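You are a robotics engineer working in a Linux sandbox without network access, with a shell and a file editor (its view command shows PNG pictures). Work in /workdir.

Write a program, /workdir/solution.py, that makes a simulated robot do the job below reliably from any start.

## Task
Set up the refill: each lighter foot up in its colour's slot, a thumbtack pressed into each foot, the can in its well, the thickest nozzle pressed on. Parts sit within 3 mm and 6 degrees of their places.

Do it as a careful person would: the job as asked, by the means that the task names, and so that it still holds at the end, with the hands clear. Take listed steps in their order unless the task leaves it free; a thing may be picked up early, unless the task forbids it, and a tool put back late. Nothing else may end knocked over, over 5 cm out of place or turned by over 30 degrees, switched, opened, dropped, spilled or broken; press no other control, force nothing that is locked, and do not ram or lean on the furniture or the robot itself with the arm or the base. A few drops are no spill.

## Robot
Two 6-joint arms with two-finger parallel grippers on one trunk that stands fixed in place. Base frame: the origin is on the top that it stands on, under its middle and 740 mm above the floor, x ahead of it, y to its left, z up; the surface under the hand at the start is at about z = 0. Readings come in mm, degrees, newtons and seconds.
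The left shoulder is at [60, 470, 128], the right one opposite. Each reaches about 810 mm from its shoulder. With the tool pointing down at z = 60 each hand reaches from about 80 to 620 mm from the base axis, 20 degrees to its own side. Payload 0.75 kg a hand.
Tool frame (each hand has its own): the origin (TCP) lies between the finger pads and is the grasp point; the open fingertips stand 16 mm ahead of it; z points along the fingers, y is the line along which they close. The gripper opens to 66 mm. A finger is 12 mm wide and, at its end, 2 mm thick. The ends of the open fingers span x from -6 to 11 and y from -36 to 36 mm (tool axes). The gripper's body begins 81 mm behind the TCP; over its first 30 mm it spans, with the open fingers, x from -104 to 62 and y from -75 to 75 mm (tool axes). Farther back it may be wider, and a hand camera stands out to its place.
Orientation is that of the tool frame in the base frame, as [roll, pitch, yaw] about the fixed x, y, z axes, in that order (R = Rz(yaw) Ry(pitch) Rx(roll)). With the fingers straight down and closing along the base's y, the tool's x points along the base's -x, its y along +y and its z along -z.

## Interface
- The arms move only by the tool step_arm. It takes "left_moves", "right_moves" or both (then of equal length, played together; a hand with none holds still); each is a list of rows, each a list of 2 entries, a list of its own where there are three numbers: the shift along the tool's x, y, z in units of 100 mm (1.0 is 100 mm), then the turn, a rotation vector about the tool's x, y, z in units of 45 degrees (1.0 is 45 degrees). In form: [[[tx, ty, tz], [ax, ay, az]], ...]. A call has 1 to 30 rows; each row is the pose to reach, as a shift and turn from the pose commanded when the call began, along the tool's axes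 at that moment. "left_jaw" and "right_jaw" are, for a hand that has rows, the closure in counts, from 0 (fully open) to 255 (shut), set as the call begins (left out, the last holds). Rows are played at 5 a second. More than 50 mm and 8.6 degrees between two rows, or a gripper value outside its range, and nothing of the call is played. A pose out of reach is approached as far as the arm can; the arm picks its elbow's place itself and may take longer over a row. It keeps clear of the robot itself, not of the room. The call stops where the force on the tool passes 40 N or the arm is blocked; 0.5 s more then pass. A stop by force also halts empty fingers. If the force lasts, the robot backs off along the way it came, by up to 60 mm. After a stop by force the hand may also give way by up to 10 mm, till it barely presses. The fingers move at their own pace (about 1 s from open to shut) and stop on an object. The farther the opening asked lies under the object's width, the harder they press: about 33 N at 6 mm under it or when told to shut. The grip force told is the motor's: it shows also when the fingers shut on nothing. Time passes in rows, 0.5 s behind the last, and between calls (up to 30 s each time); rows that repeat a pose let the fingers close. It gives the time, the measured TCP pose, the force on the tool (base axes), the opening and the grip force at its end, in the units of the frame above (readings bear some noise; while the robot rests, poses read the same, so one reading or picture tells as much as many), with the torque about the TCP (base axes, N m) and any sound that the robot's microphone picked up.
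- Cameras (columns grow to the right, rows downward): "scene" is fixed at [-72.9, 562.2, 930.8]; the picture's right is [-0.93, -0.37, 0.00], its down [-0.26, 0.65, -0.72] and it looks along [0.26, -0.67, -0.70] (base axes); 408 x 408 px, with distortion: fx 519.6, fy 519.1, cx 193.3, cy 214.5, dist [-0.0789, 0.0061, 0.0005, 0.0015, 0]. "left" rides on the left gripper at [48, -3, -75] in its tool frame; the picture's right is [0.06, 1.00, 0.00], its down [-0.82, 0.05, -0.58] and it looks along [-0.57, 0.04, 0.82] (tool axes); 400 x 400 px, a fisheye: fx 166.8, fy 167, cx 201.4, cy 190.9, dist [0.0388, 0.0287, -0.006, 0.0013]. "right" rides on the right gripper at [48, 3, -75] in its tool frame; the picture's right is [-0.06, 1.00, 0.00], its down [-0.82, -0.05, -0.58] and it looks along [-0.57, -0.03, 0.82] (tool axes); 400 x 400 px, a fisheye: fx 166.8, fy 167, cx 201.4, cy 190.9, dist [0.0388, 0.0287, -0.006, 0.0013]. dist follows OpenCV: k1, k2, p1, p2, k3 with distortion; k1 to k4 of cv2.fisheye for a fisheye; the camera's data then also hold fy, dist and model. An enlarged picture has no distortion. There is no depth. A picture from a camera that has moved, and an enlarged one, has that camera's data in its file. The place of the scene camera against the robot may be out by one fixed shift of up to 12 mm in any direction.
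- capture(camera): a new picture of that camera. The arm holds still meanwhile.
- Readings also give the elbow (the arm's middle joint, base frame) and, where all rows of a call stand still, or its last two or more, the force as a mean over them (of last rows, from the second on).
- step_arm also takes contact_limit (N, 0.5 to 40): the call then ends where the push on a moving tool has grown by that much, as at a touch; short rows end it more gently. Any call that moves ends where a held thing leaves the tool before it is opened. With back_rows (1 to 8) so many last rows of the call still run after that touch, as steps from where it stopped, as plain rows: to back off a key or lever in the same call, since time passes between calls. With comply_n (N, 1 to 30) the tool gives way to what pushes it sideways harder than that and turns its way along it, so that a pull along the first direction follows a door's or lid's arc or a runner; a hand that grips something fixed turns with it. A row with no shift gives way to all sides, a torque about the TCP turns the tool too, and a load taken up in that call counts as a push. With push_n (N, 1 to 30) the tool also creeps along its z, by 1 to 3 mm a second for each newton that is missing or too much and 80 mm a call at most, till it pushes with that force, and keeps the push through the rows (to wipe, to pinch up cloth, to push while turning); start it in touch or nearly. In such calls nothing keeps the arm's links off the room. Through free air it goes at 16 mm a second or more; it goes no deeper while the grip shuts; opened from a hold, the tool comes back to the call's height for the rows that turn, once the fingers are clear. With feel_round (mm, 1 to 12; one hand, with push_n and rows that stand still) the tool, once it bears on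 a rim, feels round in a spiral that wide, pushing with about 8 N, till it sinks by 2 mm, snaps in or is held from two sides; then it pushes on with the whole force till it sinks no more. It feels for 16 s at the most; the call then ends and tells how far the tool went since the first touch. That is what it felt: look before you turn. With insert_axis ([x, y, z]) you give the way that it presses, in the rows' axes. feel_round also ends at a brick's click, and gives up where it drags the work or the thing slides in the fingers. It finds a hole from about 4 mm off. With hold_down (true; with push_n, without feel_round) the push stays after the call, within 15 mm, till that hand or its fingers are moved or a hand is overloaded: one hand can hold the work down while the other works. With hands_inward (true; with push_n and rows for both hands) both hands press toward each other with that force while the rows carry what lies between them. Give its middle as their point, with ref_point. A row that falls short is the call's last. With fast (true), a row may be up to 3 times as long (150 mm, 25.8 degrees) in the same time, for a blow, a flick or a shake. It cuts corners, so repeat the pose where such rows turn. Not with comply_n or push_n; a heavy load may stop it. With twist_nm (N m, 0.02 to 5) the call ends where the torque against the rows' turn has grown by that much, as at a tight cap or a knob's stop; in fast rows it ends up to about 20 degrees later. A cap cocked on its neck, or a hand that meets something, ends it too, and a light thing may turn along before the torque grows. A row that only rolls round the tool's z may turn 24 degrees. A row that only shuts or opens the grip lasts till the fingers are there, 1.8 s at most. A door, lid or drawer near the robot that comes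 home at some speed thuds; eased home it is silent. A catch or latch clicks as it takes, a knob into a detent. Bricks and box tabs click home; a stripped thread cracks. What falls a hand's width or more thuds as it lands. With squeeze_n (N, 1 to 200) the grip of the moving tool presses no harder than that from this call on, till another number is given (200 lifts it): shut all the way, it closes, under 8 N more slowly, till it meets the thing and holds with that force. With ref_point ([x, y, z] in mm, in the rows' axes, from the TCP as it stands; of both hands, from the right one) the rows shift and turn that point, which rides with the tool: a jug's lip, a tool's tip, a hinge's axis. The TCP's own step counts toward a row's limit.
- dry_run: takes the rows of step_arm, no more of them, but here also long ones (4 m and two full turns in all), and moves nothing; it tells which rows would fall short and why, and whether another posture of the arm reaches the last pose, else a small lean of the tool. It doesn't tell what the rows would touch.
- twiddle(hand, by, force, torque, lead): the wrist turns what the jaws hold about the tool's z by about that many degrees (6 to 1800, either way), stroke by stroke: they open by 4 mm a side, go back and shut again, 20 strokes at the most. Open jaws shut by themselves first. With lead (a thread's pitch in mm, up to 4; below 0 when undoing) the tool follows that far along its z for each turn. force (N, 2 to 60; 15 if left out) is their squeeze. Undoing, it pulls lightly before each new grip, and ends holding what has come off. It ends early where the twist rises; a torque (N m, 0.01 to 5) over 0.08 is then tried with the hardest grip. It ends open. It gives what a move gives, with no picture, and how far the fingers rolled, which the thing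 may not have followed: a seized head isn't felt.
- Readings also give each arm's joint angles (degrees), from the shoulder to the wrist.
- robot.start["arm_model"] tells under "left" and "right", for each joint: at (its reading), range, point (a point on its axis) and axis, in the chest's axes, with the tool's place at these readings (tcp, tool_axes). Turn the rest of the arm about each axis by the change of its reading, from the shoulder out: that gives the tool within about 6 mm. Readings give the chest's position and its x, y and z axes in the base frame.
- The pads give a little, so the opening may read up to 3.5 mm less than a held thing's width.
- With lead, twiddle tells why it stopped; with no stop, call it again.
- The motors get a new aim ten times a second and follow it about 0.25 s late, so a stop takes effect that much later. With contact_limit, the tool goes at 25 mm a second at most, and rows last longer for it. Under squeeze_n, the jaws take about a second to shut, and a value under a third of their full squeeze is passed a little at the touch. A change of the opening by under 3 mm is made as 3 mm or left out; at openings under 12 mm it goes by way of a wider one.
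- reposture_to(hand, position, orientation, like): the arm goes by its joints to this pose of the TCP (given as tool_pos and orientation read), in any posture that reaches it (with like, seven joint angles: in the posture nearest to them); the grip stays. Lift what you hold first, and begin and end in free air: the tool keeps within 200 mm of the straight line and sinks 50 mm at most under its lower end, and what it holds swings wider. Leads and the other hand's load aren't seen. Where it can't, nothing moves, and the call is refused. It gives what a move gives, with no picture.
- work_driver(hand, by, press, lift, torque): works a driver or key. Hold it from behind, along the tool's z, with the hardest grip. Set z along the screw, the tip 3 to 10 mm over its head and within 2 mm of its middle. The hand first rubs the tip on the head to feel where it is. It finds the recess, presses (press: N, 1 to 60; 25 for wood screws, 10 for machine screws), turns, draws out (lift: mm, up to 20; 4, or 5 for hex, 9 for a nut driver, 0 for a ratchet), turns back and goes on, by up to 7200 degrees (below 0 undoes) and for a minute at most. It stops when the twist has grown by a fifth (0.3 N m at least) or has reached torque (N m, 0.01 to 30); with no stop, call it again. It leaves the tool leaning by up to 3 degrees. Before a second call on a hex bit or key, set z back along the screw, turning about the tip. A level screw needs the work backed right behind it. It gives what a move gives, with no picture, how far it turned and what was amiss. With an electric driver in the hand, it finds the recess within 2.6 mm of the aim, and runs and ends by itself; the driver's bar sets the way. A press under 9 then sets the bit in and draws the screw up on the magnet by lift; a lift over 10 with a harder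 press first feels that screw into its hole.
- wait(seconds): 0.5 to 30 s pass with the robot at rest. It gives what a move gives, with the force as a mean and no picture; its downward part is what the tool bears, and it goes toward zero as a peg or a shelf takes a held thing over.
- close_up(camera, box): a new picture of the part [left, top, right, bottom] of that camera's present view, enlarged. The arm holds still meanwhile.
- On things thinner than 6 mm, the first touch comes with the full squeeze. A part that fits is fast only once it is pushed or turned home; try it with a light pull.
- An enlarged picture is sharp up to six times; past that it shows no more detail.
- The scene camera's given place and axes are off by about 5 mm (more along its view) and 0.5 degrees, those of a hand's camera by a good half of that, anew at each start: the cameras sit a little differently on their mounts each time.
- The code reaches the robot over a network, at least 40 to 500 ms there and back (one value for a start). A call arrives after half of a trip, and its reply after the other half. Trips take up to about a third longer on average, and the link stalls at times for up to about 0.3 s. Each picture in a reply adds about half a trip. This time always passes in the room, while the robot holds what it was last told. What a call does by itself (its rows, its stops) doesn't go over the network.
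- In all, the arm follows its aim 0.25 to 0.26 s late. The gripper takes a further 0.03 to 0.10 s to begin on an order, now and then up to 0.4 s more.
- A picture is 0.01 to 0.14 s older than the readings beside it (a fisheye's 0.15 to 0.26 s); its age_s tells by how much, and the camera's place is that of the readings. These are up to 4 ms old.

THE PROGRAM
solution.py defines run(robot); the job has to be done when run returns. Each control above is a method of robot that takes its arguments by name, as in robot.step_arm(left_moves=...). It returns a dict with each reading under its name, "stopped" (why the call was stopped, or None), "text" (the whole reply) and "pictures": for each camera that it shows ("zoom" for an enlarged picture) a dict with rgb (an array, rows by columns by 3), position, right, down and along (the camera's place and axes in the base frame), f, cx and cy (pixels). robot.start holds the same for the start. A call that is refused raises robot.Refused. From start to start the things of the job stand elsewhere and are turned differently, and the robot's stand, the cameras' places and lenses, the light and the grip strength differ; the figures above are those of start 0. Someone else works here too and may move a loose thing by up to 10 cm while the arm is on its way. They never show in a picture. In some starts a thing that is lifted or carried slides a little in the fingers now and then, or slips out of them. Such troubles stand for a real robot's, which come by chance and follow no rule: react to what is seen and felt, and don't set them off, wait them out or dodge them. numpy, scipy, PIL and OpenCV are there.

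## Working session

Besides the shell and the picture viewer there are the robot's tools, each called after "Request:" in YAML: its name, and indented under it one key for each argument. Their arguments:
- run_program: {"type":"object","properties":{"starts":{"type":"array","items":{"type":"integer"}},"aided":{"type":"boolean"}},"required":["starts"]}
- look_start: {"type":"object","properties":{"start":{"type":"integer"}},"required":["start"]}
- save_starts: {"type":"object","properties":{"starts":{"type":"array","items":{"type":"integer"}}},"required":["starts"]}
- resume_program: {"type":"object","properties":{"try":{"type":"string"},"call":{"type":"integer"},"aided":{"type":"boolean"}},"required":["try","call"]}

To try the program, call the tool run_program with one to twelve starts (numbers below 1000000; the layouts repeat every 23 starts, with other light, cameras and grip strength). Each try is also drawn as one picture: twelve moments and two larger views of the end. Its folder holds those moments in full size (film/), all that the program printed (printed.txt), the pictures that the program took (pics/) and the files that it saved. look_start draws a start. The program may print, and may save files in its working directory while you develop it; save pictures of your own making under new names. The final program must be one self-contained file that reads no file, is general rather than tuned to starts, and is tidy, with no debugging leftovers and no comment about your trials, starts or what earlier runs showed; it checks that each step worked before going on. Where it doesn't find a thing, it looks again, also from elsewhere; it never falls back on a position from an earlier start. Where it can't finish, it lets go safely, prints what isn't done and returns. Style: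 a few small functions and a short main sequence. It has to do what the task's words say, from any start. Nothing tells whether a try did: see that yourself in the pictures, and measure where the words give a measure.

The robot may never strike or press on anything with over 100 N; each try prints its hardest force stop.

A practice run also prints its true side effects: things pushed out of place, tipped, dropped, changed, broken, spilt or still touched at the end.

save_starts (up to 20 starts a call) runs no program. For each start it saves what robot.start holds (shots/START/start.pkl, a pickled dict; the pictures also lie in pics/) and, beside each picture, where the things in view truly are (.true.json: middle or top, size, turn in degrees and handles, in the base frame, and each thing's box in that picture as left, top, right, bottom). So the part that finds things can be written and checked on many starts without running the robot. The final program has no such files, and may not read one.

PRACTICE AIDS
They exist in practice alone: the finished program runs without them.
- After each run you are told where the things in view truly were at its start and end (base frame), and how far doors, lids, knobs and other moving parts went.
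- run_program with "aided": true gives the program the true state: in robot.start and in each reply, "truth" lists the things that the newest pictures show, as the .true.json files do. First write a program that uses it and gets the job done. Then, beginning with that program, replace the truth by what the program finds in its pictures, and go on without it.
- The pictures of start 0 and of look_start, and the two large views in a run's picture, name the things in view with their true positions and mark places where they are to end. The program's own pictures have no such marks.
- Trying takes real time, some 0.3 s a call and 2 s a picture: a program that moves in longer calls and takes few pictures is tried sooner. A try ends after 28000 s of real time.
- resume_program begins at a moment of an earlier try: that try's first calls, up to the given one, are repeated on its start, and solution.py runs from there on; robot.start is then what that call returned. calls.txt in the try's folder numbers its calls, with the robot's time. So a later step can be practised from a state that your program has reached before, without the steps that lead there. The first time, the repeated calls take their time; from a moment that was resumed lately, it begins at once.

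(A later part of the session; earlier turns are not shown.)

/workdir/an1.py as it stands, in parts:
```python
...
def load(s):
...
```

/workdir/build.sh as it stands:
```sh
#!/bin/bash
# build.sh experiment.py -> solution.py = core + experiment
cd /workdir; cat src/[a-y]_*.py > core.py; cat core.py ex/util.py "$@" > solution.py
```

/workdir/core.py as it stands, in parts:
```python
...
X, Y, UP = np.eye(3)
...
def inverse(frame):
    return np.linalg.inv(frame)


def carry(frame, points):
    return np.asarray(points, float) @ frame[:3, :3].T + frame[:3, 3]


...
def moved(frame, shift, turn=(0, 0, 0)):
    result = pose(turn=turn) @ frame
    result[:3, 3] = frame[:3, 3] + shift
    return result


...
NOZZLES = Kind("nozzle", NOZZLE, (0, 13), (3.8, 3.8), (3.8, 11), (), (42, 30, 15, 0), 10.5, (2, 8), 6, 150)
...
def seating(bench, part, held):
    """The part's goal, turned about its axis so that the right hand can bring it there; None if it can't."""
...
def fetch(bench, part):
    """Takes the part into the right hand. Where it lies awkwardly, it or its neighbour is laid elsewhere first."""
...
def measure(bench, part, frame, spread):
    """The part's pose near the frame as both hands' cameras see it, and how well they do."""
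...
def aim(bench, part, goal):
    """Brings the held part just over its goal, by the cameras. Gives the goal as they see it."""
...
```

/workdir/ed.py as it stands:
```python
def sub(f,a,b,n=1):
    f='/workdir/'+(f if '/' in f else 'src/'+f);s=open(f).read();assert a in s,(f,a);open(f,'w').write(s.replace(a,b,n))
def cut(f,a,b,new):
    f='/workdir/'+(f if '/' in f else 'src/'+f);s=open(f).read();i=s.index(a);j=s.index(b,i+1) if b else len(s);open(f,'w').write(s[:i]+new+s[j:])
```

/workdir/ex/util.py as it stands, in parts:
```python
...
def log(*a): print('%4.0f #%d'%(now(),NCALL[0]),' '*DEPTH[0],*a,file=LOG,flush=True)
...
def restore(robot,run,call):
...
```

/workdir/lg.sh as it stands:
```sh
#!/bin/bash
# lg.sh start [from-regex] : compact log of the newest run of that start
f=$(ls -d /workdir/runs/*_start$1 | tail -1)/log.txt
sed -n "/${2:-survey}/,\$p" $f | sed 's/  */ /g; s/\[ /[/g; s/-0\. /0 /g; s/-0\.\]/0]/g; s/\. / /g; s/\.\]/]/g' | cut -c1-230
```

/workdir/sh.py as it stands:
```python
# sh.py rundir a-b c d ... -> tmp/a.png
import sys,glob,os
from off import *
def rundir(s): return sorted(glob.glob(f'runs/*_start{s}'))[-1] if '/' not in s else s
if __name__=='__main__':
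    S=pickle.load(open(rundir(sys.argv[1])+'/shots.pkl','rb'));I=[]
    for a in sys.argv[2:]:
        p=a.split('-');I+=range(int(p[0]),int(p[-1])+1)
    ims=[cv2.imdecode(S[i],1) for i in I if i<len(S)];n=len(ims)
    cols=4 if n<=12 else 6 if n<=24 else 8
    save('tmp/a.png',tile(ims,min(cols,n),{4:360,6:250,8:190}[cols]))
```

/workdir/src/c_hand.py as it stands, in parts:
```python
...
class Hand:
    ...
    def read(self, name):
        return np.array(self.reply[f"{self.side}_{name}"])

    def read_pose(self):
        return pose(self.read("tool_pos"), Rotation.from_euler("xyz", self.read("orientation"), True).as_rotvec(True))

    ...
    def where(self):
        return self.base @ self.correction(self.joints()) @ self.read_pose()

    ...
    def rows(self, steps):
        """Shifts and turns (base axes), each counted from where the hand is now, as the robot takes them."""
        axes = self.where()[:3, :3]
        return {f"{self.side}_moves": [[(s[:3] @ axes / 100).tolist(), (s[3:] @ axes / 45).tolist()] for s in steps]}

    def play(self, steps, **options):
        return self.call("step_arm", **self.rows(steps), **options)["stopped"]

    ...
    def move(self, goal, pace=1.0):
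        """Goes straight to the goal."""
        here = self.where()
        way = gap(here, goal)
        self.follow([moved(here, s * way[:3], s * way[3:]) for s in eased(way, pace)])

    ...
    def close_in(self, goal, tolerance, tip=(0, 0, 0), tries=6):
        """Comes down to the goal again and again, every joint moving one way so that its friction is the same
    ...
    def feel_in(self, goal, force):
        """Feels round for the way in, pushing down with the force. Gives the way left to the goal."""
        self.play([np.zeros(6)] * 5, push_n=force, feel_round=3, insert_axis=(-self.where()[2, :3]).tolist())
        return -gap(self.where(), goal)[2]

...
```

```bash
cd /workdir && ./lg.sh 1 "install tack red" | head -150
```

```text
1522 #852 install tack red lighter
1524 #854 survey 0 0 0 0
1620 #911 spot@87 ['[-270.9 -41.9 0 ] tilt[0 0] yaw0 0.66']
1624 #915 refit@88 can [-262.9 -41.8 0 ] tilt[0 0] yaw1 0.98 moved [8.1 0.1 0 0 0 0.9]
1624 #915 = None 
 green thumbtack on the purple lighter: [-87.3 -41.8 4.4] down69
 green thumbtack on the red lighter: 
 blue can: [-262.9 -41.8 0 ] tilt[0 0] yaw1
 black nozzle on the blue can: [-75.1 -337.2 0 ] tilt[0 0] yaw-0 | [2.1 -56.5 9.8] down155 | [-100.5 -123.5 3.8] down4
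1624 #915 survey -50 60 0 15
1707 #971 spot@89 ['[-270.7 -42.6 0 ] tilt[0 0] yaw-0 0.68']
1711 #975 refit@90 can [-263.3 -42 0 ] tilt[0 0] yaw1 0.96 moved [7.4 0.6 0 0 0 0.8]
1711 #975 = None 
 green thumbtack on the purple lighter: [-87.6 -41.8 4.5] down71
 green thumbtack on the red lighter: 
 blue can: [-263.3 -42 0 ] tilt[0 0] yaw1
 black nozzle on the blue can: [-74.6 -337.6 0 ] tilt[0 0] yaw0 | [5.9 -58.4 9.8] down164 | [28.3 -117.3 3.8] down2
1711 #975 survey 40 -60 0 30
1798 #1032 spot@91 ['[-290 -41.4 19.6] down179 0.74']
1798 #1032 = None 
 green thumbtack on the purple lighter: [-91.8 -54.1 4.4] down-112
 green thumbtack on the red lighter: 
 blue can: [-290 -41.4 19.6] down179
 black nozzle on the blue can: [1.1 -56.5 9.8] down159 | [-75.3 -336.3 0 ] tilt[0 0] yaw0 | [3.8 113.8 5.8] down-1
1798 #1032 Trying again: the green thumbtack on the red lighter is nowhere to be seen.
1802 #1034 survey 0 0 0 0
1889 #1087 spot@92 ['[-271.6 -42.3 0 ] tilt[0 0] yaw0 0.65']
1893 #1091 refit@93 can [-262.8 -41.9 0 ] tilt[0 0] yaw1 0.97 moved [8.8 0.4 0 0 0 0.6]
1893 #1091 = None 
 green thumbtack on the purple lighter: [-88.4 -41.9 4.4] down70
 green thumbtack on the red lighter: 
 blue can: [-262.8 -41.9 0 ] tilt[0 0] yaw1
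 black nozzle on the blue can: [-74.8 -337.2 0 ] tilt[0 0] yaw0 | [2 -56.3 9.8] down160 | [-114.9 -124 3.8] down-178
1893 #1091 survey -50 60 0 15
1976 #1147 spot@94 ['[-269.6 -42.3 0 ] tilt[0 0] yaw0 0.69']
1980 #1151 refit@95 can [-262.9 -42 0 ] tilt[0 0] yaw1 0.96 moved [6.7 0.3 0 0 0 0.8]
1980 #1151 = None 
 green thumbtack on the purple lighter: [-87.7 -42 4.5] down71
 green thumbtack on the red lighter: 
 blue can: [-262.9 -42 0 ] tilt[0 0] yaw1
 black nozzle on the blue can: [-74.7 -337.4 0 ] tilt[0 0] yaw-0 | [-0.5 -56 9.8] down159 | [-118.4 126.4 3.8] down-178
1980 #1151 survey 40 -60 0 30
2067 #1208 spot@96 ['[-270.8 -44.1 0 ] tilt[0 0] yaw0 0.63']
2071 #1212 refit@97 can [-262.9 -41.8 0 ] tilt[0 0] yaw1 0.94 moved [7.9 2.3 0 0 0 0.9]
2071 #1212 = None 
 green thumbtack on the purple lighter: [-92 -54.4 4.5] down-113
 green thumbtack on the red lighter: [-86 -40.6 4.4] down76
 blue can: [-262.9 -41.8 0 ] tilt[0 0] yaw1
 black nozzle on the blue can: [12 -59.9 9.8] down-19 | [-75 -337 0] tilt[0 0] yaw0 | [-117.6 126 3.8] down-180
2079 #1216 spot@98 []
2079 #1216 Trying again: the green thumbtack on the red lighter is nowhere to be seen.
2082 #1218 survey 0 0 0 0
2169 #1272 spot@99 ['[-271.2 -42.4 0 ] tilt[0 0] yaw0 0.66']
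2174 #1276 refit@100 can [-263 -42 0] tilt[0 0] yaw1 0.95 moved [8.2 0.4 0 0 0 0.8]
2174 #1276 = None 
 green thumbtack on the purple lighter: [-92.1 -54.1 4.4] down-112
 green thumbtack on the red lighter: 
 blue can: [-263 -42 0] tilt[0 0] yaw1
 black nozzle on the blue can: [-75.1 -337 0 ] tilt[0 0] yaw-0 | [-0.8 -57.1 9.8] down162 | [-4.6 -112.6 5.8] down168
2174 #1276 survey -50 60 0 15
2256 #1332 spot@101 ['[-270.2 -42.8 0 ] tilt[0 0] yaw0 0.68']
2260 #1336 refit@102 can [-262.9 -41.9 0 ] tilt[0 0] yaw1 0.96 moved [7.3 0.9 0 0 0 0.8]
2260 #1336 = None 
 green thumbtack on the purple lighter: [-87.5 -41.5 4.5] down71
 green thumbtack on the red lighter: 
 blue can: [-262.9 -41.9 0 ] tilt[0 0] yaw1
 black nozzle on the blue can: [-74.9 -337.5 0 ] tilt[0 0] yaw0 | [7.2 -58.3 9.8] down156 | [16.6 -117.7 0 ] tilt[0 0] yaw0
2260 #1336 survey 40 -60 0 30
2347 #1393 spot@103 ['[-269.5 -44.3 0 ] tilt[0 0] yaw0 0.64']
2352 #1397 refit@104 can [-262.8 -41.8 0 ] tilt[0 0] yaw1 0.97 moved [6.7 2.5 0 0 0 0.8]
2352 #1397 = None 
 green thumbtack on the purple lighter: [-91.8 -54.1 4.4] down-112
 green thumbtack on the red lighter: [-86.1 -39.5 4.5] down77
 blue can: [-262.8 -41.8 0 ] tilt[0 0] yaw1
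 black nozzle on the blue can: [-75.2 -336.8 0 ] tilt[0 0] yaw-0 | [2.7 -56.2 9.8] down158 | [2 -92.8 6 ] tilt[0 0] yaw0
2360 #1401 spot@105 []
2360 #1401 Trying again: the green thumbtack on the red lighter is nowhere to be seen.
2362 #1403 survey 0 0 0 0
2450 #1457 spot@106 ['[-271.3 -42.4 0 ] tilt[0 0] yaw0 0.65']
2454 #1461 refit@107 can [-262.9 -42 0 ] tilt[0 0] yaw0 0.95 moved [8.4 0.4 0 0 0 0.2]
2454 #1461 = None 
 green thumbtack on the purple lighter: [-87.6 -42.1 4.4] down70
 green thumbtack on the red lighter: 
 blue can: [-262.9 -42 0 ] tilt[0 0] yaw0
 black nozzle on the blue can: [11.5 -61 9.8] down-21 | [-103.7 -123.8 3.8] down1 | [-75.4 -336.5 0 ] tilt[0 0] yaw0
2454 #1461 survey -50 60 0 15
2537 #1517 spot@108 ['[-270.3 -42.8 0 ] tilt[0 0] yaw0 0.68']
2542 #1521 refit@109 can [-262.9 -41.6 0 ] tilt[0 0] yaw1 0.95 moved [7.4 1.3 0 0 0 0.9]
2542 #1521 = None 
 green thumbtack on the purple lighter: [-87.6 -41.6 4.5] down71
 green thumbtack on the red lighter: 
 blue can: [-262.9 -41.6 0 ] tilt[0 0] yaw1
 black nozzle on the blue can: [-74.9 -337.3 0 ] tilt[0 0] yaw-0 | [-4.1 -54.9 9.8] down170 | [16.4 -117.7 0 ] tilt[0 0] yaw-0
2542 #1521 survey 40 -60 0 30
2628 #1578 spot@110 ['[-270.2 -42.4 0 ] tilt[0 0] yaw-0 0.67']
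2632 #1582 refit@111 can [-263.1 -41.9 0 ] tilt[0 0] yaw1 0.97 moved [7.1 0.5 0 0 0 1.1]
2632 #1582 = None 
 green thumbtack on the purple lighter: [-87.4 -41.3 4.4] down69
 green thumbtack on the red lighter: 
 blue can: [-263.1 -41.9 0 ] tilt[0 0] yaw1
 black nozzle on the blue can: [-109.9 -119.5 3.8] down-170 | [115.4 -403.3 3.8] down-160 | [-74.2 -336.1 0 ] tilt[0 0] yaw-0
2632 #1582 Trying again: the green thumbtack on the red lighter is nowhere to be seen.
2637 #1584 survey 0 0 0 0
2723 #1637 spot@112 ['[-270.6 -42.2 0 ] tilt[0 0] yaw0 0.66']
2727 #1641 refit@113 can [-262.9 -42 0 ] tilt[0 0] yaw1 0.96 moved [7.7 0.2 0 0 0 0.7]
2727 #1641 = None 
 green thumbtack on the purple lighter: [-92.6 -54.2 4.5] down-110
 green thumbtack on the red lighter: 
 blue can: [-262.9 -42 0 ] tilt[0 0] yaw1
 black nozzle on the blue can: [-74.8 -337.2 0 ] tilt[0 0] yaw-0 | [1.2 -56.8 9.8] down161
2727 #1641 survey -50 60 0 15
2811 #1697 spot@114 ['[-270.4 -42.7 0 ] tilt[0 0] yaw0 0.68']
2815 #1701 refit@115 can [-262.8 -41.7 0 ] tilt[0 0] yaw1 0.96 moved [7.6 1 0 0 0 0.9]
2815 #1701 = None 
 green thumbtack on the purple lighter: [-87.3 -41.6 4.5] down71
 green thumbtack on the red lighter: 
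 blue can: [-262.8 -41.7 0 ] tilt[0 0] yaw1
 black nozzle on the blue can: [7.3 -57.7 9.8] down154 | [-113.8 -124.3 3.8] down-176 | [-106.2 126.5 3.8] down1
2815 #1701 survey 40 -60 0 30
2902 #1758 spot@116 ['[-270.5 -44.3 0 ] tilt[0 0] yaw0 0.63']
2906 #1762 refit@117 can [-262.8 -41.8 0 ] tilt[0 0] yaw1 0.96 moved [7.6 2.5 0 0 0 1 ]
2906 #1762 = None 
 green thumbtack on the purple lighter: [-91.8 -53.9 4.4] down-113
 green thumbtack on the red lighter: 
 blue can: [-262.8 -41.8 0 ] tilt[0 0] yaw1
 black nozzle on the blue can: [2.2 -55.7 9.8] down156 | [-75.3 -336.8 0 ] tilt[0 0] yaw0
2906 #1762 Trying again: the green thumbtack on the red lighter is nowhere to be seen.
2906 #1762 install blue can
2914 #1768 spot@118 ['[-269 -44.8 0 ] tilt[0 0] yaw0 0.67']
2919 #1772 refit@119 can [-262.6 -41.5 0 ] tilt[0 0] yaw1 0.95 moved [6.4 3.4 0 0 0 1.1]
2919 #1773 pick blue can <right open54>
2924 #1777 refit@120 can [-262.6 -42.2 0 ] tilt[0 0] yaw1 1.07 moved [0 -0.7 0 0 0 0 ]
2934 #1782 close_in 2 [-0.7 0.2 -0.2] [0.2 -0.1 0 ]
2938 #1785 = None [-259 -42 113] head0 lean0 roll0 w37.6
2938 #1785 insert blue can
2957 #1796 refit@121 can [0.3 -67.9 50 ] tilt[-0.6 -0.1] yaw0 0.83 moved [-0.1 0.1 0.2 -0.4 -0.8 0 ]
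2981 #1802 close_in 6 [-0.1 0 0.2] [0 -0.1 -0.1]
2981 #1804 refit@123 can [0 -75.1 38.9] tilt[-0.2 0.2] yaw0 0.81 moved [-0.1 -0.1 0.1 -0.2 -0.3 0 ]
2990 #1813 push 29.1:2(-0.3,0.2) 23.4:3(0.2,0.7) 19.3:2(0.2,0.7) 14.0:3 10.3:3 7.6:3 5.2:3 3.6:4 3.5:13 lat [0.2 0.5] F [1.5 0.7 12.6] w 37.6
3007 #1814 feel [-0.2 0.4 3.2 0.4 -0.4 -0.5] [-5.5 -2.3 6.4]
3007 #1816 refit@125 can [1.1 -73.7 9.1] tilt[-0.3 -0.4] yaw-0 0.48 moved [0.5 0 0 0 0 0 ]
3017 #1826 refit@127 can [6.7 -67.8 62 ] tilt[-1.7 -1.8] yaw0 0.79 moved [1.7 0.4 0.3 0.6 -0.2 0 ]
3032 #1830 close_in 4 [0.6 0.1 1.1] [-0.1 -0.3 -0.6]
3032 #1832 refit@129 can [-0.1 -75.3 38.4] tilt[-0.6 0.2] yaw1 0.76 moved [0.5 -0.2 0.5 -0.4 -0.9 0 ]
3033 #1833 push 31.3:9(-1.7,0.8) lat [-1.7 0.8] F [-0.3 0.2 8.6] w 37.6
3037 #1834 ** right stopped in row 5 (right hand): it sank and bears again, or is held from two sides; None [4.6 -74.7 119.8] [1.6 0.1 3.1]
3037 #1834 feel [0.2 1.5 4 -0.1 -0.7 0.3] [1.6 0.1 3.1]
3037 #1836 refit@131 can [1.4 -73.8 10.1] tilt[-0.6 0.7] yaw0 0.47 moved [-0.1 -0.1 0.1 -0.7 0.1 0 ]
3046 #1846 refit@133 can [4.9 -68.2 59 ] tilt[-1.3 -0.6] yaw0 0.82 moved [-0.2 -0.2 0 -0.3 0 0 ]
3052 #1848 close_in 2 [-0.3 -0.2 0.7] [0.3 -0.3 0.1]
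```

```bash
cd /workdir && ./lg.sh 7 "install black" | head -120
```

```text
1975 #1215 install black nozzle
1996 #1226 spot@159 ['[-178.8 -34.7 0 ] tilt[0 0] yaw-0 0.91']
1996 #1227 pick black nozzle <right open23>
2003 #1231 refit@160 nozzle [-178.9 -34.9 0 ] tilt[0 0] yaw-0 0.93 moved [-0.1 -0.2 0 0 0 -0.1]
2018 #1237 close_in 3 [0.1 0 0.3] [0.1 -0.2 0.2]
2022 #1240 = None [-182 -35 22] head-0 lean42 roll0 w6.5
2022 #1240 insert black nozzle
2042 #1251 refit@161 can [-0.1 -75.8 6.1] tilt[0.1 -0.1] yaw-15 0.93 moved [-0.1 0.2 0.1 0.1 0 0 ]
2042 #1253 refit@163 nozzle [2.3 -73.6 161.9] tilt[-0.4 -0.3] yaw0 0.89 moved [0.2 0.1 -0.1 -0.2 0 0 ]
2080 #1262 close_in 9 [-0.5 0.7 -0.6] [0 0.3 0 ]
2080 #1264 refit@165 nozzle [0.8 -76.4 149.3] tilt[-0.9 0 ] yaw-0 0.91 moved [0.1 0.2 -0.3 0 -0.6 0 ]
2104 #1269 close_in 5 [0.2 0.1 -0.6] [0.1 0.3 -0.1]
2104 #1271 refit@167 nozzle [0.1 -76.1 150 ] tilt[-1.1 0 ] yaw0 0.93 moved [0.1 0 0.4 0.1 -0.7 0 ]
2113 #1279 push 5.0:2(-1.7,0.4) 4.8:2(-0.9,0.4) 4.8:4(-0.3,1.0) 4.9:7 4.9:8 4.9:8 4.7:10 4.2:12 lat [0.3 0.7] F [-2.7 0.4 11.6] w 6.5
2130 #1280 feel [-3.2 0.5 3.8 -0.1 -0.3 0 ] [1 3.2 12.8]
2140 #1290 push 3.9:11(-1.9,0.5) 4.1:14(-0.3,0.1) 4.1:15(0.0,-0.1) 2.2:13 0.5:14 -1.1:14 -1.2:16 -1.4:18 -1.4:18 -8.4:12 lat [-0.5 -1.2] F [-2.2 -0.3 12.2] w 6.5
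2140 #1292 refit@169 nozzle [-0.5 -77.2 130.2] tilt[2 0.5] yaw-0 0.66 moved [-0.1 0.1 -1.4 -0.1 1.7 0 ]
2144 #1294 ** right thud [-15.9 -83.5 170.1] [0.8 -0.4 -4.3]
2144 #1294 inspect black nozzle
2146 #1295 ** right thud [-15.7 -83.6 170.6] [-1.4 -2.5 -0.7]
2149 #1300 refit@171 nozzle [-0.3 -77.4 130.6] tilt[2 0.5] yaw-0 0.00 moved [0.2 -0.2 0.5 0 0 0 ]
2149 #1300 !! the black nozzle on the blue can hasn't stayed in its place
2149 #1300 Trying again: the black nozzle on the blue can hasn't stayed in its place.
2152 #1302 survey 0 0 0 0
2241 #1357 = None 
 black nozzle on the blue can: [140.1 -63.3 3.8] down163
2261 #1365 spot@173 ['[140.1 -63.9 3.8] down164 0.82']
2261 #1365 clear_away black nozzle False
2270 #1368 !! the black nozzle on the blue can can't be gripped
2270 #1368 Trying again: the black nozzle on the blue can can't be gripped.
2285 #1375 spot@174 []
2285 #1375 survey 0 0 0 0
2369 #1427 = None 
 black nozzle on the blue can: [139.4 -63.4 3.8] down162
2387 #1435 spot@175 ['[140 -64.2 3.8] down163 0.82']
2387 #1435 clear_away black nozzle False
2397 #1438 !! the black nozzle on the blue can can't be gripped
2397 #1438 Trying again: the black nozzle on the blue can can't be gripped.
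2412 #1445 spot@176 []
2412 #1445 survey 0 0 0 0
2495 #1497 = None 
 black nozzle on the blue can: [140.2 -63.9 3.8] down164
2513 #1505 spot@177 ['[140 -64.2 3.8] down164 0.83']
2513 #1505 clear_away black nozzle False
2523 #1508 !! the black nozzle on the blue can can't be gripped
2523 #1508 Trying again: the black nozzle on the blue can can't be gripped.
2538 #1515 spot@178 []
2538 #1515 survey 0 0 0 0
2620 #1566 = None 
 black nozzle on the blue can: [139.7 -63.5 3.8] down165
2638 #1574 spot@179 ['[140 -64 3.8] down163 0.82']
2638 #1574 clear_away black nozzle False
2648 #1577 !! the black nozzle on the blue can can't be gripped
2648 #1577 Trying again: the black nozzle on the blue can can't be gripped.
2653 #1579 end real 1987 cpu 107
```

```bash
cd /workdir && rm -f tmp/a.png; python sh.py 7 161-172
```

```text
(no output)
```

View /workdir/tmp/a.png

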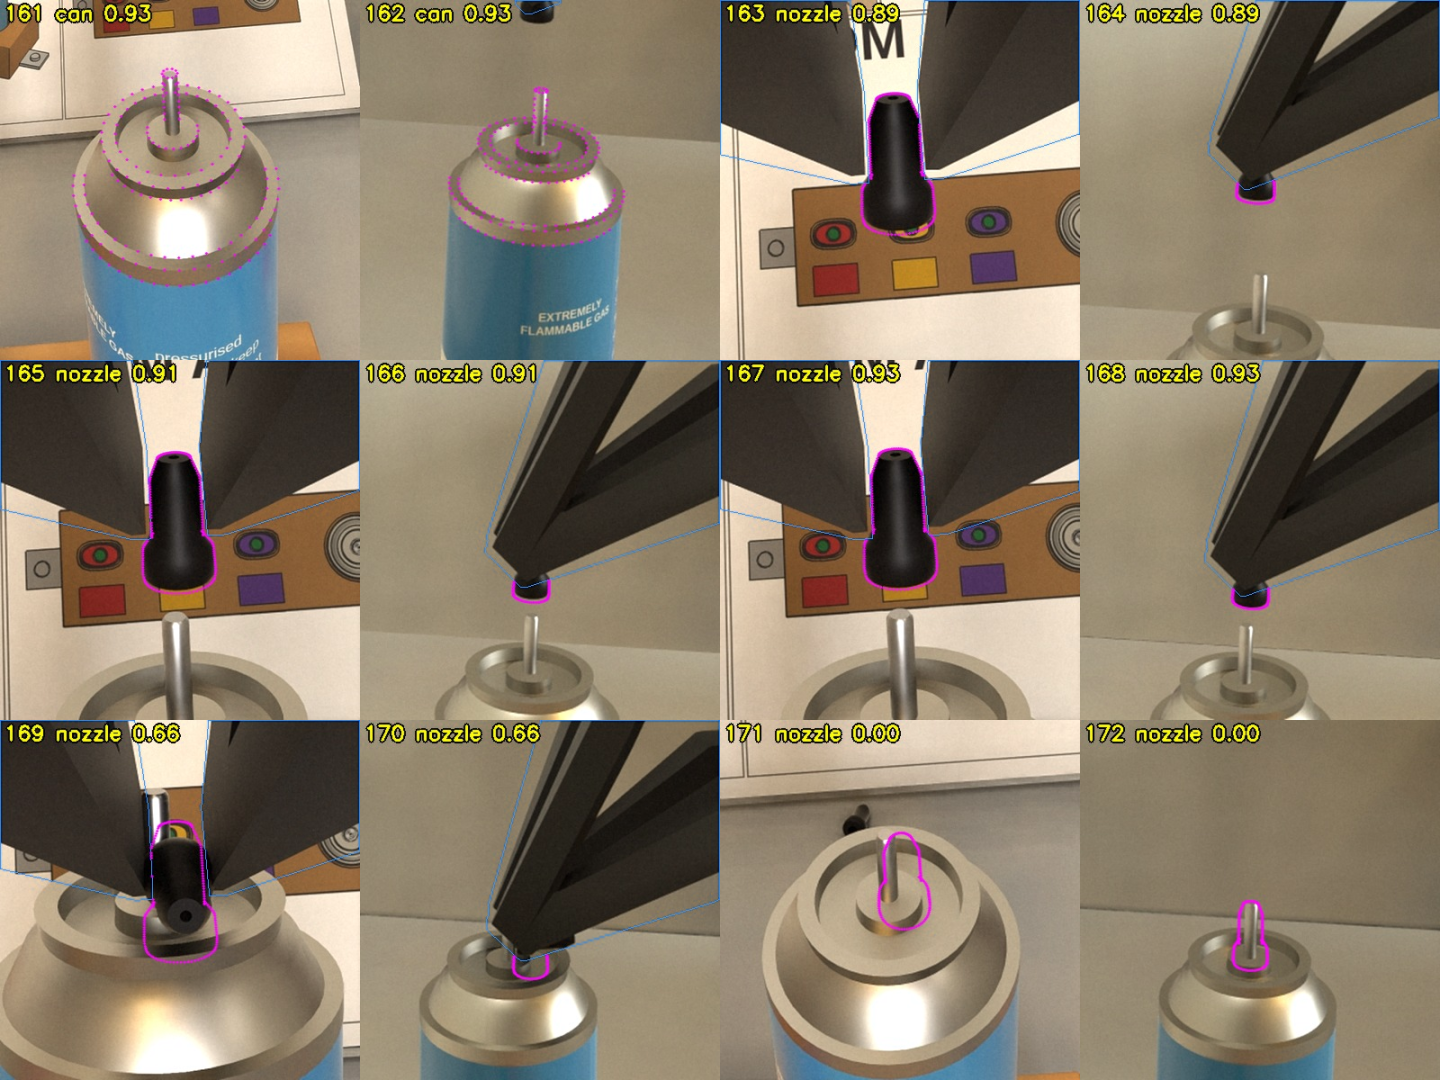

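```bash
cd /workdir && python - <<'E'
import pickle,glob,numpy as np
np.set_printoptions(precision=1,suppress=True,linewidth=200)
for f in sorted(glob.glob('cache/right*'))[:8]: print(pickle.load(open(f,'rb'))[0])
E
ls shots/7 shots/7/pics; python -c "
import json,glob
d=json.load(open(glob.glob('/workdir/shots/7/pics/*scene*true.json')[0]))
print(str(d)[:1500])"; ./lg.sh 7 "install tack purple" | sed -n 1,75p
```

```text
[-0.2  0.3  0.3  1.9 -1.4  1.7  0.  -0.  -0.3 -0.8 -0.2 -0.  -1.6  3.9  4.4 -0.1 -0.3 -0. ]
[-0.1  0.1 -0.3  1.8 -0.2 -0.5  0.   0.1  0.1 -0.2 -0.3  0.  -1.1 -1.   0.2 -0.3  0.1  0. ]
[ 0.  -0.1  0.   0.1  0.3  0.7  0.  -0.   0.1 -0.  -0.4 -0.   1.7  1.5 -7.3 -0.1 -0.1 -0. ]
[-0.2  0.1  0.   2.4 -0.7  3.4 -0.  -0.1 -0.1 -0.4 -0.4  0.  -2.7 -1.1 -0.2  0.1 -0.4  0. ]
[-0.1  0.3 -0.2  0.9 -1.4 -2.2  0.  -0.1 -0.2 -0.6 -0.1 -0.   0.3 -0.9 -1.2  0.1 -0.  -0. ]
[ 0.   0.2  0.4 -0.5 -2.8  1.4 -0.  -0.1 -0.4 -0.   0.1 -0.  -0.5 -1.6  0.4 -0.1 -0.6  0. ]
[-0.  -0.5 -1.   2.7  2.9  6.5  0.   0.3  0.6  0.7 -0.3 -0.   0.5 -0.9  1.5  0.4  0.1  0.1]
[ 0.   0.2  0.4 -1.5 -0.9  1.7 -0.  -0.  -0.3 -0.1 -0.2  0.   1.8  0.2 -1.7 -0.3 -0.1  0. ]
shots/7:
pics
start.pkl

shots/7/pics:
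000_left.json
000_left.png
000_left.true.json
000_right.json
000_right.png
000_right.true.json
000_scene.json
000_scene.png
000_scene.true.json
{'time_s': 0.0, 'things': [{'name': 'empty lighter', 'centre': [144.0, -311.0, 7.0], 'size': [25.0, 14.0, 81.0], 'yaw': 7.0, 'tilt': 90, 'foot_top_z': [-1.0, 15.0], 'box': [253, 252, 274, 277]}, {'name': 'empty lighter', 'centre': [284.0, -353.0, 7.0], 'size': [25.0, 14.0, 81.0], 'yaw': -28.0, 'tilt': 90, 'foot_top_z': [-1.0, 15.0], 'box': [208, 225, 238, 242]}, {'name': 'empty lighter', 'centre': [380.0, -365.0, 7.0], 'size': [25.0, 14.0, 81.0], 'yaw': -11.0, 'tilt': 90, 'foot_top_z': [-1.0, 15.0], 'box': [182, 208, 208, 228]}, {'name': 'small gas can', 'centre': [411.0, -127.0, 70.0], 'size': [39.0, 39.0, 140.0], 'yaw': 45.0, 'tilt': 0, 'foot_top_z': [0.0, 140.0], 'box': [117, 224, 137, 271]}, {'name': 'thumbtack', 'centre': [151.0, -111.0, 4.0], 'size': [9.0, 9.0, 22.0], 'yaw': -80.0, 'tilt': 94, 'foot_top_z': [-2.0, 11.0]}, {'name': 'thumbtack', 'centre': [205.0, -366.0, 4.0], 'size': [9.0, 9.0, 22.0], 'yaw': 37.0, 'tilt': 94, 'foot_top_z': [-2.0, 11.0]}, {'name': 'thick adapter nozzle', 'centre': [177.0, -200.0, 6.0], 'size': [8.0, 8.0, 13.0], 'yaw': 50.0, 'tilt': 0, 'foot_top_z': [0.0, 13.0]}, {'name': 'burner tube', 'centre': [335.0, 295.0, 104.0], 'size': [32.0, 32.0, 80.0], 'yaw': -90.0, 'tilt': 0, 'foot_top_z': [64.0, 144.0], 'box': [-6, 367, 23, 406]}, {'name': 'wind shield', 'centre': [335.0, 295.0, 109.0], 'size': [55.0, 55.0, 102.0], 'yaw': -90.0, 'tilt': 0, 'foot_top_z': [58.0, 160.0], 'box': [-15, 356, 30, 415]}, {'name': 'scrap tray', 'centre': [265.0, 455.0,
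 549 #343 install tack purple lighter
 568 #352 spot@37 ['[-150.9 -202.4 4.5] down-68 0.89']
 568 #353 pick tack purple lighter <right open24>
 578 #358 refit@38 thumbta [-150.4 -203.4 4.4] down-68 0.93 moved [0.5 -1 0 0 0 -0.2]
 593 #364 close_in 3 [-0.4 0.1 -0.1] [0 0.4 0.3]
 598 #367 = None [-156 -189 14] head-68 lean40 roll180 w7.8
 598 #367 insert tack purple lighter
 622 #379 refit@39 lighter [6.4 -9.8 86.2] tilt[0.4 0 ] yaw0 0.97 moved [0.1 0.1 -1.1 0 -0.5 0 ]
 622 #381 refit@41 thumbta [6.4 -7.6 110.8] tilt[0.5 -1.1] yaw0 0.90 moved [-0.2 0 0.1 0.5 0.2 0 ]
 652 #388 close_in 7 [0.3 0.1 0.6] [-0.2 -0.1 -0.2]
 652 #390 refit@43 thumbta [5.9 -10 98.3] tilt[0.2 -0.5] yaw0 0.90 moved [-0.2 -0.1 -0.1 0.4 0 0 ]
 657 #395 push 8.7:3(0.1,-0.2) 7.9:4(-0.1,0.5) 7.1:5(-0.1,0.3) 6.2:6 5.5:9 lat [-0.1 0.4] F [-1.8 -1.4 8.7] w 7.8
 674 #396 feel [0.3 -0.7 2.4 0.1 -0.7 -0.2] [0.3 -2.2 8.4]
 685 #407 push 2.8:10(0.9,1.1) 2.4:11(0.8,0.5) 2.2:13(0.4,-0.4) 2.2:15 2.2:16 2.2:19 2.1:18 2.3:21 2.4:22 2.3:24 2.3:26 lat [1.2 1.4] F [-2.1 -0.2 25.7] w 8.0
 685 #409 refit@45 thumbta [7.5 -7.8 89.3] tilt[-0.6 0.5] yaw-0 0.85 moved [-0.2 0.6 0.6 -0.8 -0.3 0 ]
 689 #411 inspect tack purple lighter
 695 #417 refit@47 thumbta [6.5 -10.3 90.5] tilt[-0.9 0.8] yaw-0 0.95 moved [-1 -2.5 1.2 -0.3 -0.3 0 ]
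 695 #417 = [0.1 -0.4 3.1] [-0.9 0.8 0 ] 
 695 #417 settle tack purple lighter
 724 #428 close_in 3 [0.1 -0.1 0.2] [-0.1 0.2 0.2]
 732 #436 ** right snap [9.8 -9.5 107.5] [-0.3 -1.2 13 ]
 732 #436 push 2.3:6(-0.3,0.0) 2.5:10(0.8,0.3) 2.5:11(0.8,0.3) 2.5:13 2.5:14 0.9:12 0.5:13 lat [0.1 0.5] F [-0.3 -1.2 13 ] w 6.1
 748 #442 inspect tack purple lighter
 754 #448 refit@49 thumbta [6.8 -10 88.2] tilt[-0.6 1.6] yaw-0 0.95 moved [0.3 0.3 -2.3 -0.8 0.4 0 ]
 754 #448 = [0.4 -0.1 0.8] [-0.6 1.6 0 ] 
 754 #448 install tack yellow lighter
 774 #458 spot@51 ['[-202.9 55.4 4.4] down25 0.93']
 774 #459 pick tack yellow lighter <right open24>
 794 #466 refit@52 thumbta [-201.7 55.6 4.5] down25 0.95 moved [1.2 0.2 0 0 0 0.1]
 809 #472 close_in 3 [-0.1 0.3 0 ] [0 0 0.3]
 814 #475 = None [-216 49 14] head25 lean40 roll180 w7.8
 814 #475 insert tack yellow lighter
 846 #489 refit@53 lighter [6.4 40.2 86.6] tilt[0.1 0.2] yaw0 0.98 moved [0 -0.1 -0.5 -0.3 0.2 0 ]
 846 #491 refit@55 thumbta [7.3 43.2 113 ] tilt[1.7 0.2] yaw-0 0.90 moved [-0.3 0.2 0.6 -0.6 1.4 0 ]
 857 #494 close_in 3 [-0.1 0.1 0.4] [0.3 0 -0.3]
 857 #496 refit@57 thumbta [5.9 40 99 ] tilt[0.5 0.5] yaw0 0.88 moved [-0.6 -0.1 0 -0.1 0.5 0 ]
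 865 #504 push 9.2:2(-0.0,0.2) 8.0:5(-0.2,0.4) 7.5:5(-0.2,0.5) 6.7:6 6.1:6 5.7:8 5.4:8 5.0:10 lat [0 0.8] F [-1.1 0.1 9.9] w 7.8
 882 #505 feel [-1.7 -1.1 3.1 0.2 -0.4 0.1] [-0.1 0.2 10 ]
 894 #516 push 2.9:13(-0.6,-0.7) 2.9:14(-0.5,-0.4) 2.1:16(-0.3,0.0) 2.0:16 1.6:17 1.5:19 1.5:20 1.5:21 1.4:25 1.4:25 1.7:26 lat [0.6 0.7] F [-4.3 -3.4 26.3] w 7.8
 894 #518 refit@59 thumbta [7 41.3 88.5] tilt[1.7 0.3] yaw-0 0.89 moved [-0.1 0.4 0.1 -0.3 2 0 ]
 897 #520 inspect tack yellow lighter
 905 #527 refit@61 thumbta [5.9 39.7 89.9] tilt[0.5 0.7] yaw-0 0.92 moved [-1.1 -1.6 1.4 -0.3 -1.1 0 ]
 905 #527 = [-0.5 -0.6 2.8] [0.5 0.7 0 ] 
 905 #527 settle tack yellow lighter
 933 #537 close_in 3 [0.1 0.6 0.8] [0.2 -0.2 0 ]
 942 #545 ** right snap [9.7 40.3 106.1] [-4.8 -4.3 10.2]
 942 #545 push 1.8:8(0.6,0.5) 2.0:11(0.8,1.5) 2.0:11(0.6,1.4) 1.8:8 1.7:11 1.7:12 -0.7:10 lat [0.1 0.2] F [-4.8 -4.3 10.2] w 6.1
 956 #551 inspect tack yellow lighter
 963 #557 refit@63 thumbta [6.5 39.9 87.3] tilt[0.3 0.8] yaw-0 0.91 moved [0.6 0.2 -2.6 -0.2 -0.2 0 ]
 963 #557 = [0.1 -0.3 0.1] [0.3 0.8 0 ] 
 963 #557 install tack red lighter
 986 #567 spot@65 ['[-62.5 50.3 4.5] down88 0.94']
 986 #568 clear_away tack red lighter False
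 995 #572 pick tack red lighter <right open38>
1008 #577 refit@66 thumbta [-62.1 50.6 4.5] down88 0.93 moved [0.3 0.3 0 0 0 -0.2]
1028 #584 close_in 4 [-0.2 -0.9 0 ] [-0.1 0.2 -0.1]
1032 #587 = None [-68 49 17] head-2 lean10 roll180 w21.3
1032 #587 spare_place tack red lighter <right open38>
1032 #589 = [-178.3 -80 4.5] down0 
1050 #599 push 6.4:3(-1.8,-1.3) 5.7:3(-0.3,1.4) 4.1:3(-0.4,1.3) 3.2:2 1.3:3 -0.3:5 lat [-0.5 -0.1] F [-0.7 -0.3 5.4] w 21.3
1061 #607 spot@67 ['[-178.6 -80.5 4.5] down-1 0.93']
1061 #608 pick tack red lighter <right open24>
1069 #612 refit@68 thumbta [-177.6 -80.3 4.5] down-1 0.94 moved [1 0.2 0 0 0 -0.1]
1084 #618 close_in 3 [-0.2 -0.4 -0.2] [-0.1 0 0.1]
1089 #621 = None [-193 -80 14] head-1 lean40 roll180 w7.8
1089 #621 insert tack red lighter
1115 #633 refit@69 lighter [6.5 90.3 86.5] tilt[0.3 0.3] yaw0 0.97 moved [0 0 -0.6 -0.2 -0.1 0 ]
1115 #635 refit@71 thumbta [7.2 92.8 111.7] tilt[0.4 -0.5] yaw0 0.87 moved [-0.1 0.1 0 0 0.4 0 ]
1140 #641 close_in 6 [-0.3 0.1 0.2] [0.1 0 -0.1]
1140 #643 refit@73 thumbta [6.8 90.2 98.9] tilt[0 0.2] yaw0 0.90 moved [0 0 -0.1 -0.1 0 0 ]
1148 #651 push 9.6:3(0.5,0.5) 8.6:4(-0.0,0.3) 7.0:5(0.0,0.7) 6.7:7 6.5:7 6.4:8 5.1:9 4.8:11 lat [0.2 -0.6] F [-1.5 -5.6 10.8] w 7.8
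1165 #652 feel [1.2 1.8 3.3 -0.2 -0.3 0.9] [-1.2 2.5 10.7]
1182 #668 push 3.2:10(1.3,0.4) 3.1:14(1.3,0.3) 3.1:13(1.2,-0.1) 3.1:14 3.1:14 3.0:16 1.9:16 1.7:19 1.7:20 1.7:21 1.7:23 1.6:23 1.6:23 1.6:25 1.6:25 1.6:25 lat [0.5 0.6] F [-2.5 -3.4 25.3] w 7.8
1182 #670 refit@75 thumbta [7 91.1 88.9] tilt[0.4 0.1] yaw0 0.89 moved [-0.1 0.1 0.8 -0.3 0.7 0 ]
1185 #672 inspect tack red lighter
```

```bash
cd /workdir && python - <<'E'
from ed import *
sub('c_hand.py','axes = self.where()[:3, :3]\n        return {','axes = (self.base @ self.read_pose())[:3, :3]\n        return {')
sub('c_hand.py','insert_axis=(-self.where()[2, :3]).tolist()','insert_axis=(-self.read_pose()[2, :3]).tolist()')
E
cat > ex/e11.py <<'E'
def P(a): return np.array2string(np.array(a),precision=1,separator=',').replace(' ','')
@wrap
def run(robot):
    b,i=restore(robot,'033_start7',1215);part=b.nozzle;h=b.right
    part.kind=globals()['NOZZLES']=NOZZLES._replace(leans=(0,),grip=9.5)
    fetch(b,part)
    goal=aim(b,part,seating(b,part,h.held))
    tool=goal@inverse(h.held);tip=carry(h.held,np.zeros(3))
    def off(): return carry(h.where(),tip)-goal[:3,3]
    for step,rows in ((1.5,2),(1.5,2),(1.5,6),(3,3),(3,10),(6,6),(6,6),(6,15)):
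        h.close_in(moved(tool,17*UP),.5,tip,3);o=[P(off())]
        for k in range(int(6/step)):
            h.play([np.r_[-step*UP*s,0,0,0] for s in np.arange(1,rows+1)/rows]);o.append(P(off()))
        log('free',step,rows,*o)
    for d in ((0,0),(.8,0),(-.8,0),(0,.8),(0,-.8),(1.6,0),(0,1.6)):
        h.close_in(moved(tool,np.r_[d,8]),.4,tip,5);o=[P(off())]
        for k in range(4):
            h.play([np.r_[-1.5*UP*s,0,0,0] for s in (.5,1)]);o.append(P(off())+'%.0f'%h.read('contact_force')[2])
        log('probe',d,*o)
        F,s=measure(b,part,h.where()@h.held,(3,1.5,3,3,12,0));C,s=measure(b,b.can,b.can.frame,(2,2,2,2,2,0))
        log('   rel',F[:3,3]-carry(C,134*UP))
        h.move(moved(h.where(),12*UP),.6)
E
./build.sh ex/e11.py; grep -n "^1215\|^1214\| 1215 " runs/033_start7/calls.txt | head -3
```

```text
1214:1214 1975.5 s close_up
1215:1215 1975.6 s close_up
```

Request:
resume_program:
  try: "033_start7"
  call: 1215

```text
start 7: the program ran to its end; ended at 2322 s after 168 calls; force stops 0; side effects: rf nozzle thick is still touched; picture: runs/034_start7/film.png
truly, at the start (base frame, mm): empty lighter middle [144.0, -311.0, 7.0], turned 7.0 degrees; empty lighter middle [284.0, -353.0, 7.0], turned -28.0 degrees; empty lighter middle [380.0, -365.0, 7.0], turned -11.0 degrees; small gas can middle [411.0, -127.0, 70.0], turned 45.0 degrees; thumbtack middle [151.0, -111.0, 4.0], turned -80.0 degrees; thumbtack middle [205.0, -366.0, 4.0], turned 37.0 degrees; thick adapter nozzle middle [177.0, -200.0, 6.0], turned 50.0 degrees; burner tube middle [335.0, 295.0, 104.0], turned -90.0 degrees; wind shield middle [335.0, 295.0, 109.0], turned -90.0 degrees; scrap tray middle [265.0, 455.0, 9.0], turned -90.0 degrees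; bench burner middle [335.0, 295.0, 38.0], turned -90.0 degrees; burner leaflet middle [614.0, 325.0, 133.0], turned -90.0 degrees; sooty jet middle [295.0, 165.0, 21.0], turned -90.0 degrees; new jet middle [255.0, 165.0, 21.0], turned -90.0 degrees
truly, at the end (base frame, mm): empty lighter middle [362.0, -125.0, 47.0], turned 91.0 degrees; empty lighter middle [361.0, -175.0, 47.0], turned 90.0 degrees; empty lighter middle [361.0, -75.0, 47.0], turned 90.0 degrees; small gas can middle [356.0, -240.0, 76.0], turned 65.0 degrees; thumbtack middle [362.0, -125.0, 89.0], turned 167.0 degrees; thumbtack middle [362.0, -175.0, 90.0], turned 168.0 degrees; thumbtack middle [361.0, -75.0, 89.0], turned -166.0 degrees; thick adapter nozzle middle [353.0, -240.0, 154.0], turned 53.0 degrees; thin adapter nozzle middle [245.0, -270.0, 20.0], turned -90.0 degrees; middling adapter nozzle middle [245.0, -190.0, 20.0], turned -90.0 degrees; refill leaflet middle [608.0, -140.0, 133.0], turned -89.0 degrees; sooty jet middle [295.0, 165.0, 21.0], turned -90.0 degrees; new jet middle [255.0, 165.0, 21.0], turned -90.0 degrees; burner tube middle [335.0, 295.0, 104.0], turned -90.0 degrees; wind shield middle [335.0, 295.0, 109.0], turned -90.0 degrees
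truly, parts that move: light switch rocker turns from -7 (shut) to 7 (open) degrees: 7 at the start, 7 to 7 on the way, 7 at the end
```

```bash
cd /workdir; ./lg.sh 7 "spot" | cut -c1-200; rm -f tmp/a.png; python sh.py 7 6-33
```

```text
1996 #1226 spot@0 ['[-179.1 -34.8 0 ] tilt[0 0] yaw-0 0.91']
1996 #1227 pick black nozzle <right open23>
2001 #1231 refit@1 nozzle [-179.3 -34.5 0 ] tilt[0 0] yaw0 0.87 moved [-0.2 0.3 0 0 0 0.2]
2011 #1236 close_in 2 [-0.6 -0.3 -1 ] [-0.1 0.3 0.1]
2015 #1239 = None [-176 -34 20] head0 lean0 roll0 w6.5
2035 #1250 refit@2 can [0.6 -75.8 5.9] tilt[-0.2 0 ] yaw-15 0.99 moved [0.5 0.2 -0.1 0.1 -0.2 0 ]
2035 #1252 refit@4 nozzle [1.6 -74.9 163.3] tilt[-2.5 -0.3] yaw0 0.99 moved [0 0.2 0.6 -0.1 -2.2 0 ]
2046 #1255 close_in 3 [0 0.3 0.3] [-0.1 -0.2 0.1]
2046 #1257 refit@6 nozzle [0.5 -76.3 148.5] tilt[0.1 -0.7] yaw-0 0.98 moved [0.3 -0.1 -0.1 0.6 -0.1 0 ]
2056 #1259 close_in 2 [0.1 -0.3 0.3] [-0.2 -0.1 0 ]
2060 #1263 free 1.5 2 [-0.1,0.3,16.7] [-0.1,0.2,16.3] [0.8,-0.,15.6] [0.2,-0.3,13.5] [0.6,0.2,12.8]
2074 #1266 close_in 3 [0 -0.4 0 ] [0.2 0 -0.3]
2078 #1270 free 1.5 2 [-0.,0.4,17] [0.5,0.6,15.1] [0.5,0.3,13.9] [0.7,-0.,12.5] [0.4,-0.1,11]
2092 #1273 close_in 3 [0.7 0.6 -0.2] [0 0 -0.3]
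2099 #1277 free 1.5 6 [-0.7,-0.6,17.2] [0.1,-0.3,15.7] [0.,-0.2,14.1] [0.2,-0.3,13.2] [-0.3,-0.8,11.5]
2108 #1279 close_in 2 [0 0.4 -0.5] [-0.3 0 0.1]
2111 #1281 free 3 3 [0.,-0.4,17.5] [0.1,-0.5,14.4] [-0.2,-0.7,11.5]
2120 #1283 close_in 2 [0.2 0.4 0.4] [0 -0.2 -0.3]
2125 #1285 free 3 10 [-0.2,-0.4,16.6] [-0.4,-0.7,12.1] [0.2,-0.4,11.4]
2130 #1286 close_in 1 [-0.1 -0.1 0.7] [-0.2 0.3 0 ]
2132 #1287 free 6 6 [0.1,0.1,16.3] [0.2,-0.,10.9]
2146 #1290 close_in 3 [0.3 -0.7 -0.6] [-0.3 0 -0.3]
2147 #1291 free 6 6 [-0.3,0.7,17.6] [0.1,0.1,12.6]
2161 #1294 close_in 3 [0.1 0.4 1 ] [0 -0.2 0 ]
2165 #1295 free 6 15 [-0.1,-0.4,16] [0.2,-0.2,11.4]
2179 #1298 close_in 3 [0.1 0.3 0.4] [0.1 0 0.2]
2183 #1302 probe (0, 0) [-0.1,-0.3,7.6] [-0.1,0.,6.4]4 [0.1,0.1,5.1]3 [0.,0.1,3.7]3 [0.3,0.,3]3
2183 #1304 refit@8 nozzle [0.3 -75.6 142.9] tilt[-0.6 0.4] yaw-0 0.98 moved [-0.3 0.3 0.1 -0.4 -0.5 0 ]
2183 #1306 refit@10 can [-0.3 -75.9 5.4] tilt[0.3 0.1] yaw-15 0.81 moved [-0.3 0.1 -0.5 0 0.2 0 ]
2183 #1306 rel [-0.2 0.1 3.5]
2208 #1312 close_in 5 [0 0.3 0.2] [0.1 0 0 ]
2212 #1316 probe (0.8, 0) [0.8,-0.3,7.8] [0.9,-0.2,7.1]3 [1.3,-0.,5.6]3 [1.5,0.2,5.3]10 [2.4,0.8,5.6]12
2212 #1318 refit@12 nozzle [2.3 -75 145.3] tilt[-0.4 -0.2] yaw0 0.98 moved [-0.3 0.1 -0.2 0 -0.1 0 ]
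2212 #1320 refit@14 can [0.3 -75.9 5.4] tilt[0.4 0.2] yaw-15 0.86 moved [0.2 0.1 -0.5 -0.2 0.3 0 ]
2212 #1320 rel [1.2 0.4 5.9]
2228 #1324 close_in 3 [0.1 0.2 0.2] [-0.1 -0.3 0 ]
2232 #1328 probe (-0.8, 0) [-0.9,-0.2,7.8] [-0.7,-0.,7.2]3 [-0.7,-0.2,5.5]8 [-0.1,0.2,5.5]11 [0.7,1.1,5.8]14
2232 #1330 refit@16 nozzle [0.7 -74.8 145.7] tilt[-0.7 -0.4] yaw0 0.99 moved [-0.3 0 0.1 -0.1 -0.5 0 ]
2232 #1332 refit@18 can [-0.2 -75.9 5.4] tilt[0.8 0.4] yaw-15 0.80 moved [-0.3 0 -0.5 -0.4 0.7 0 ]
2232 #1332 rel [-0.9 0.2 6.3]
2247 #1336 close_in 3 [0.1 0.2 -0.5] [-0.1 0 -0.2]
2251 #1340 probe (0, 0.8) [-0.1,0.6,8.5] [0.4,1.,7.4]3 [0.8,1.5,5.6]5 [1.1,1.7,5.6]11 [1.4,1.8,5.6]12
2251 #1342 refit@20 nozzle [1.6 -73.8 145.6] tilt[-0.5 0 ] yaw0 0.98 moved [0 0.3 0.1 -0.3 -0.2 0 ]
2251 #1344 refit@22 can [0.4 -75.8 5.4] tilt[0.3 0.2] yaw-15 0.87 moved [0.4 0.2 -0.5 -0.2 0.2 0 ]
2251 #1344 rel [0.5 1.5 6.2]
2267 #1348 close_in 3 [0.1 -0.3 0.3] [0 -0.1 0.1]
2271 #1352 probe (0, -0.8) [-0.1,-0.5,7.7] [-0.1,-0.7,6.5]3 [0.3,-0.6,5.5]3 [-0.3,-0.6,3.5]3 [0.1,-0.6,2]4
2271 #1354 refit@24 nozzle [0.1 -76.3 141.9] tilt[-0.4 0 ] yaw-0 0.98 moved [-0.2 0.2 0.1 -0.1 -0.5 0 ]
2271 #1356 refit@26 can [0.1 -75.9 5.4] tilt[0 -0.1] yaw-15 0.82 moved [0.1 0.1 -0.5 0.2 0 0 ]
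2271 #1356 rel [-0.1 -0.1 2.5]
2296 #1362 close_in 5 [-0.1 0 -0.2] [0.3 -0.1 0.4]
2301 #1366 probe (1.6, 0) [1.7,-0.,8.2] [1.2,-0.1,6.5]2 [1.5,0.,5.7]3 [1.9,0.4,5.2]11 [2.3,0.7,5.4]12
2301 #1368 refit@28 nozzle [2.4 -75 145.3] tilt[-0.4 0.2] yaw-0 0.98 moved [-0.1 0.1 0 -0.1 -0.2 0 ]
2301 #1370 refit@30 can [0 -75.5 5.5] tilt[0.6 0.3] yaw-15 0.83 moved [-0.1 0.5 -0.5 -0.2 0.5 0 ]
2301 #1370 rel [1.1 -0.2 5.8]
2316 #1374 close_in 3 [0 -0.2 -0.2] [0.2 0.3 0 ]
2320 #1378 probe (0, 1.6) [0.,1.8,8.2] [0.,1.7,6.6]3 [-0.3,1.5,5.4]7 [0.2,1.9,5.4]11 [0.8,2.1,5.5]12
2320 #1380 refit@32 nozzle [1 -73.4 145.4] tilt[-0.5 0.6] yaw0 0.95 moved [0 0.4 0 -0.6 0.1 0 ]
2320 #1382 refit@34 can [0.7 -75.3 5.6] tilt[0.3 0.3] yaw-15 0.87 moved [0.7 0.7 -0.3 -0.2 0.2 0 ]
2320 #1382 rel [-0.5 1.2 5.8]
2322 #1383 end real 470 cpu 6
```

```bash
cd /workdir && rm -f tmp/a.png; python sh.py 7 0-1 6-13 16-17
```

```text
(no output)
```

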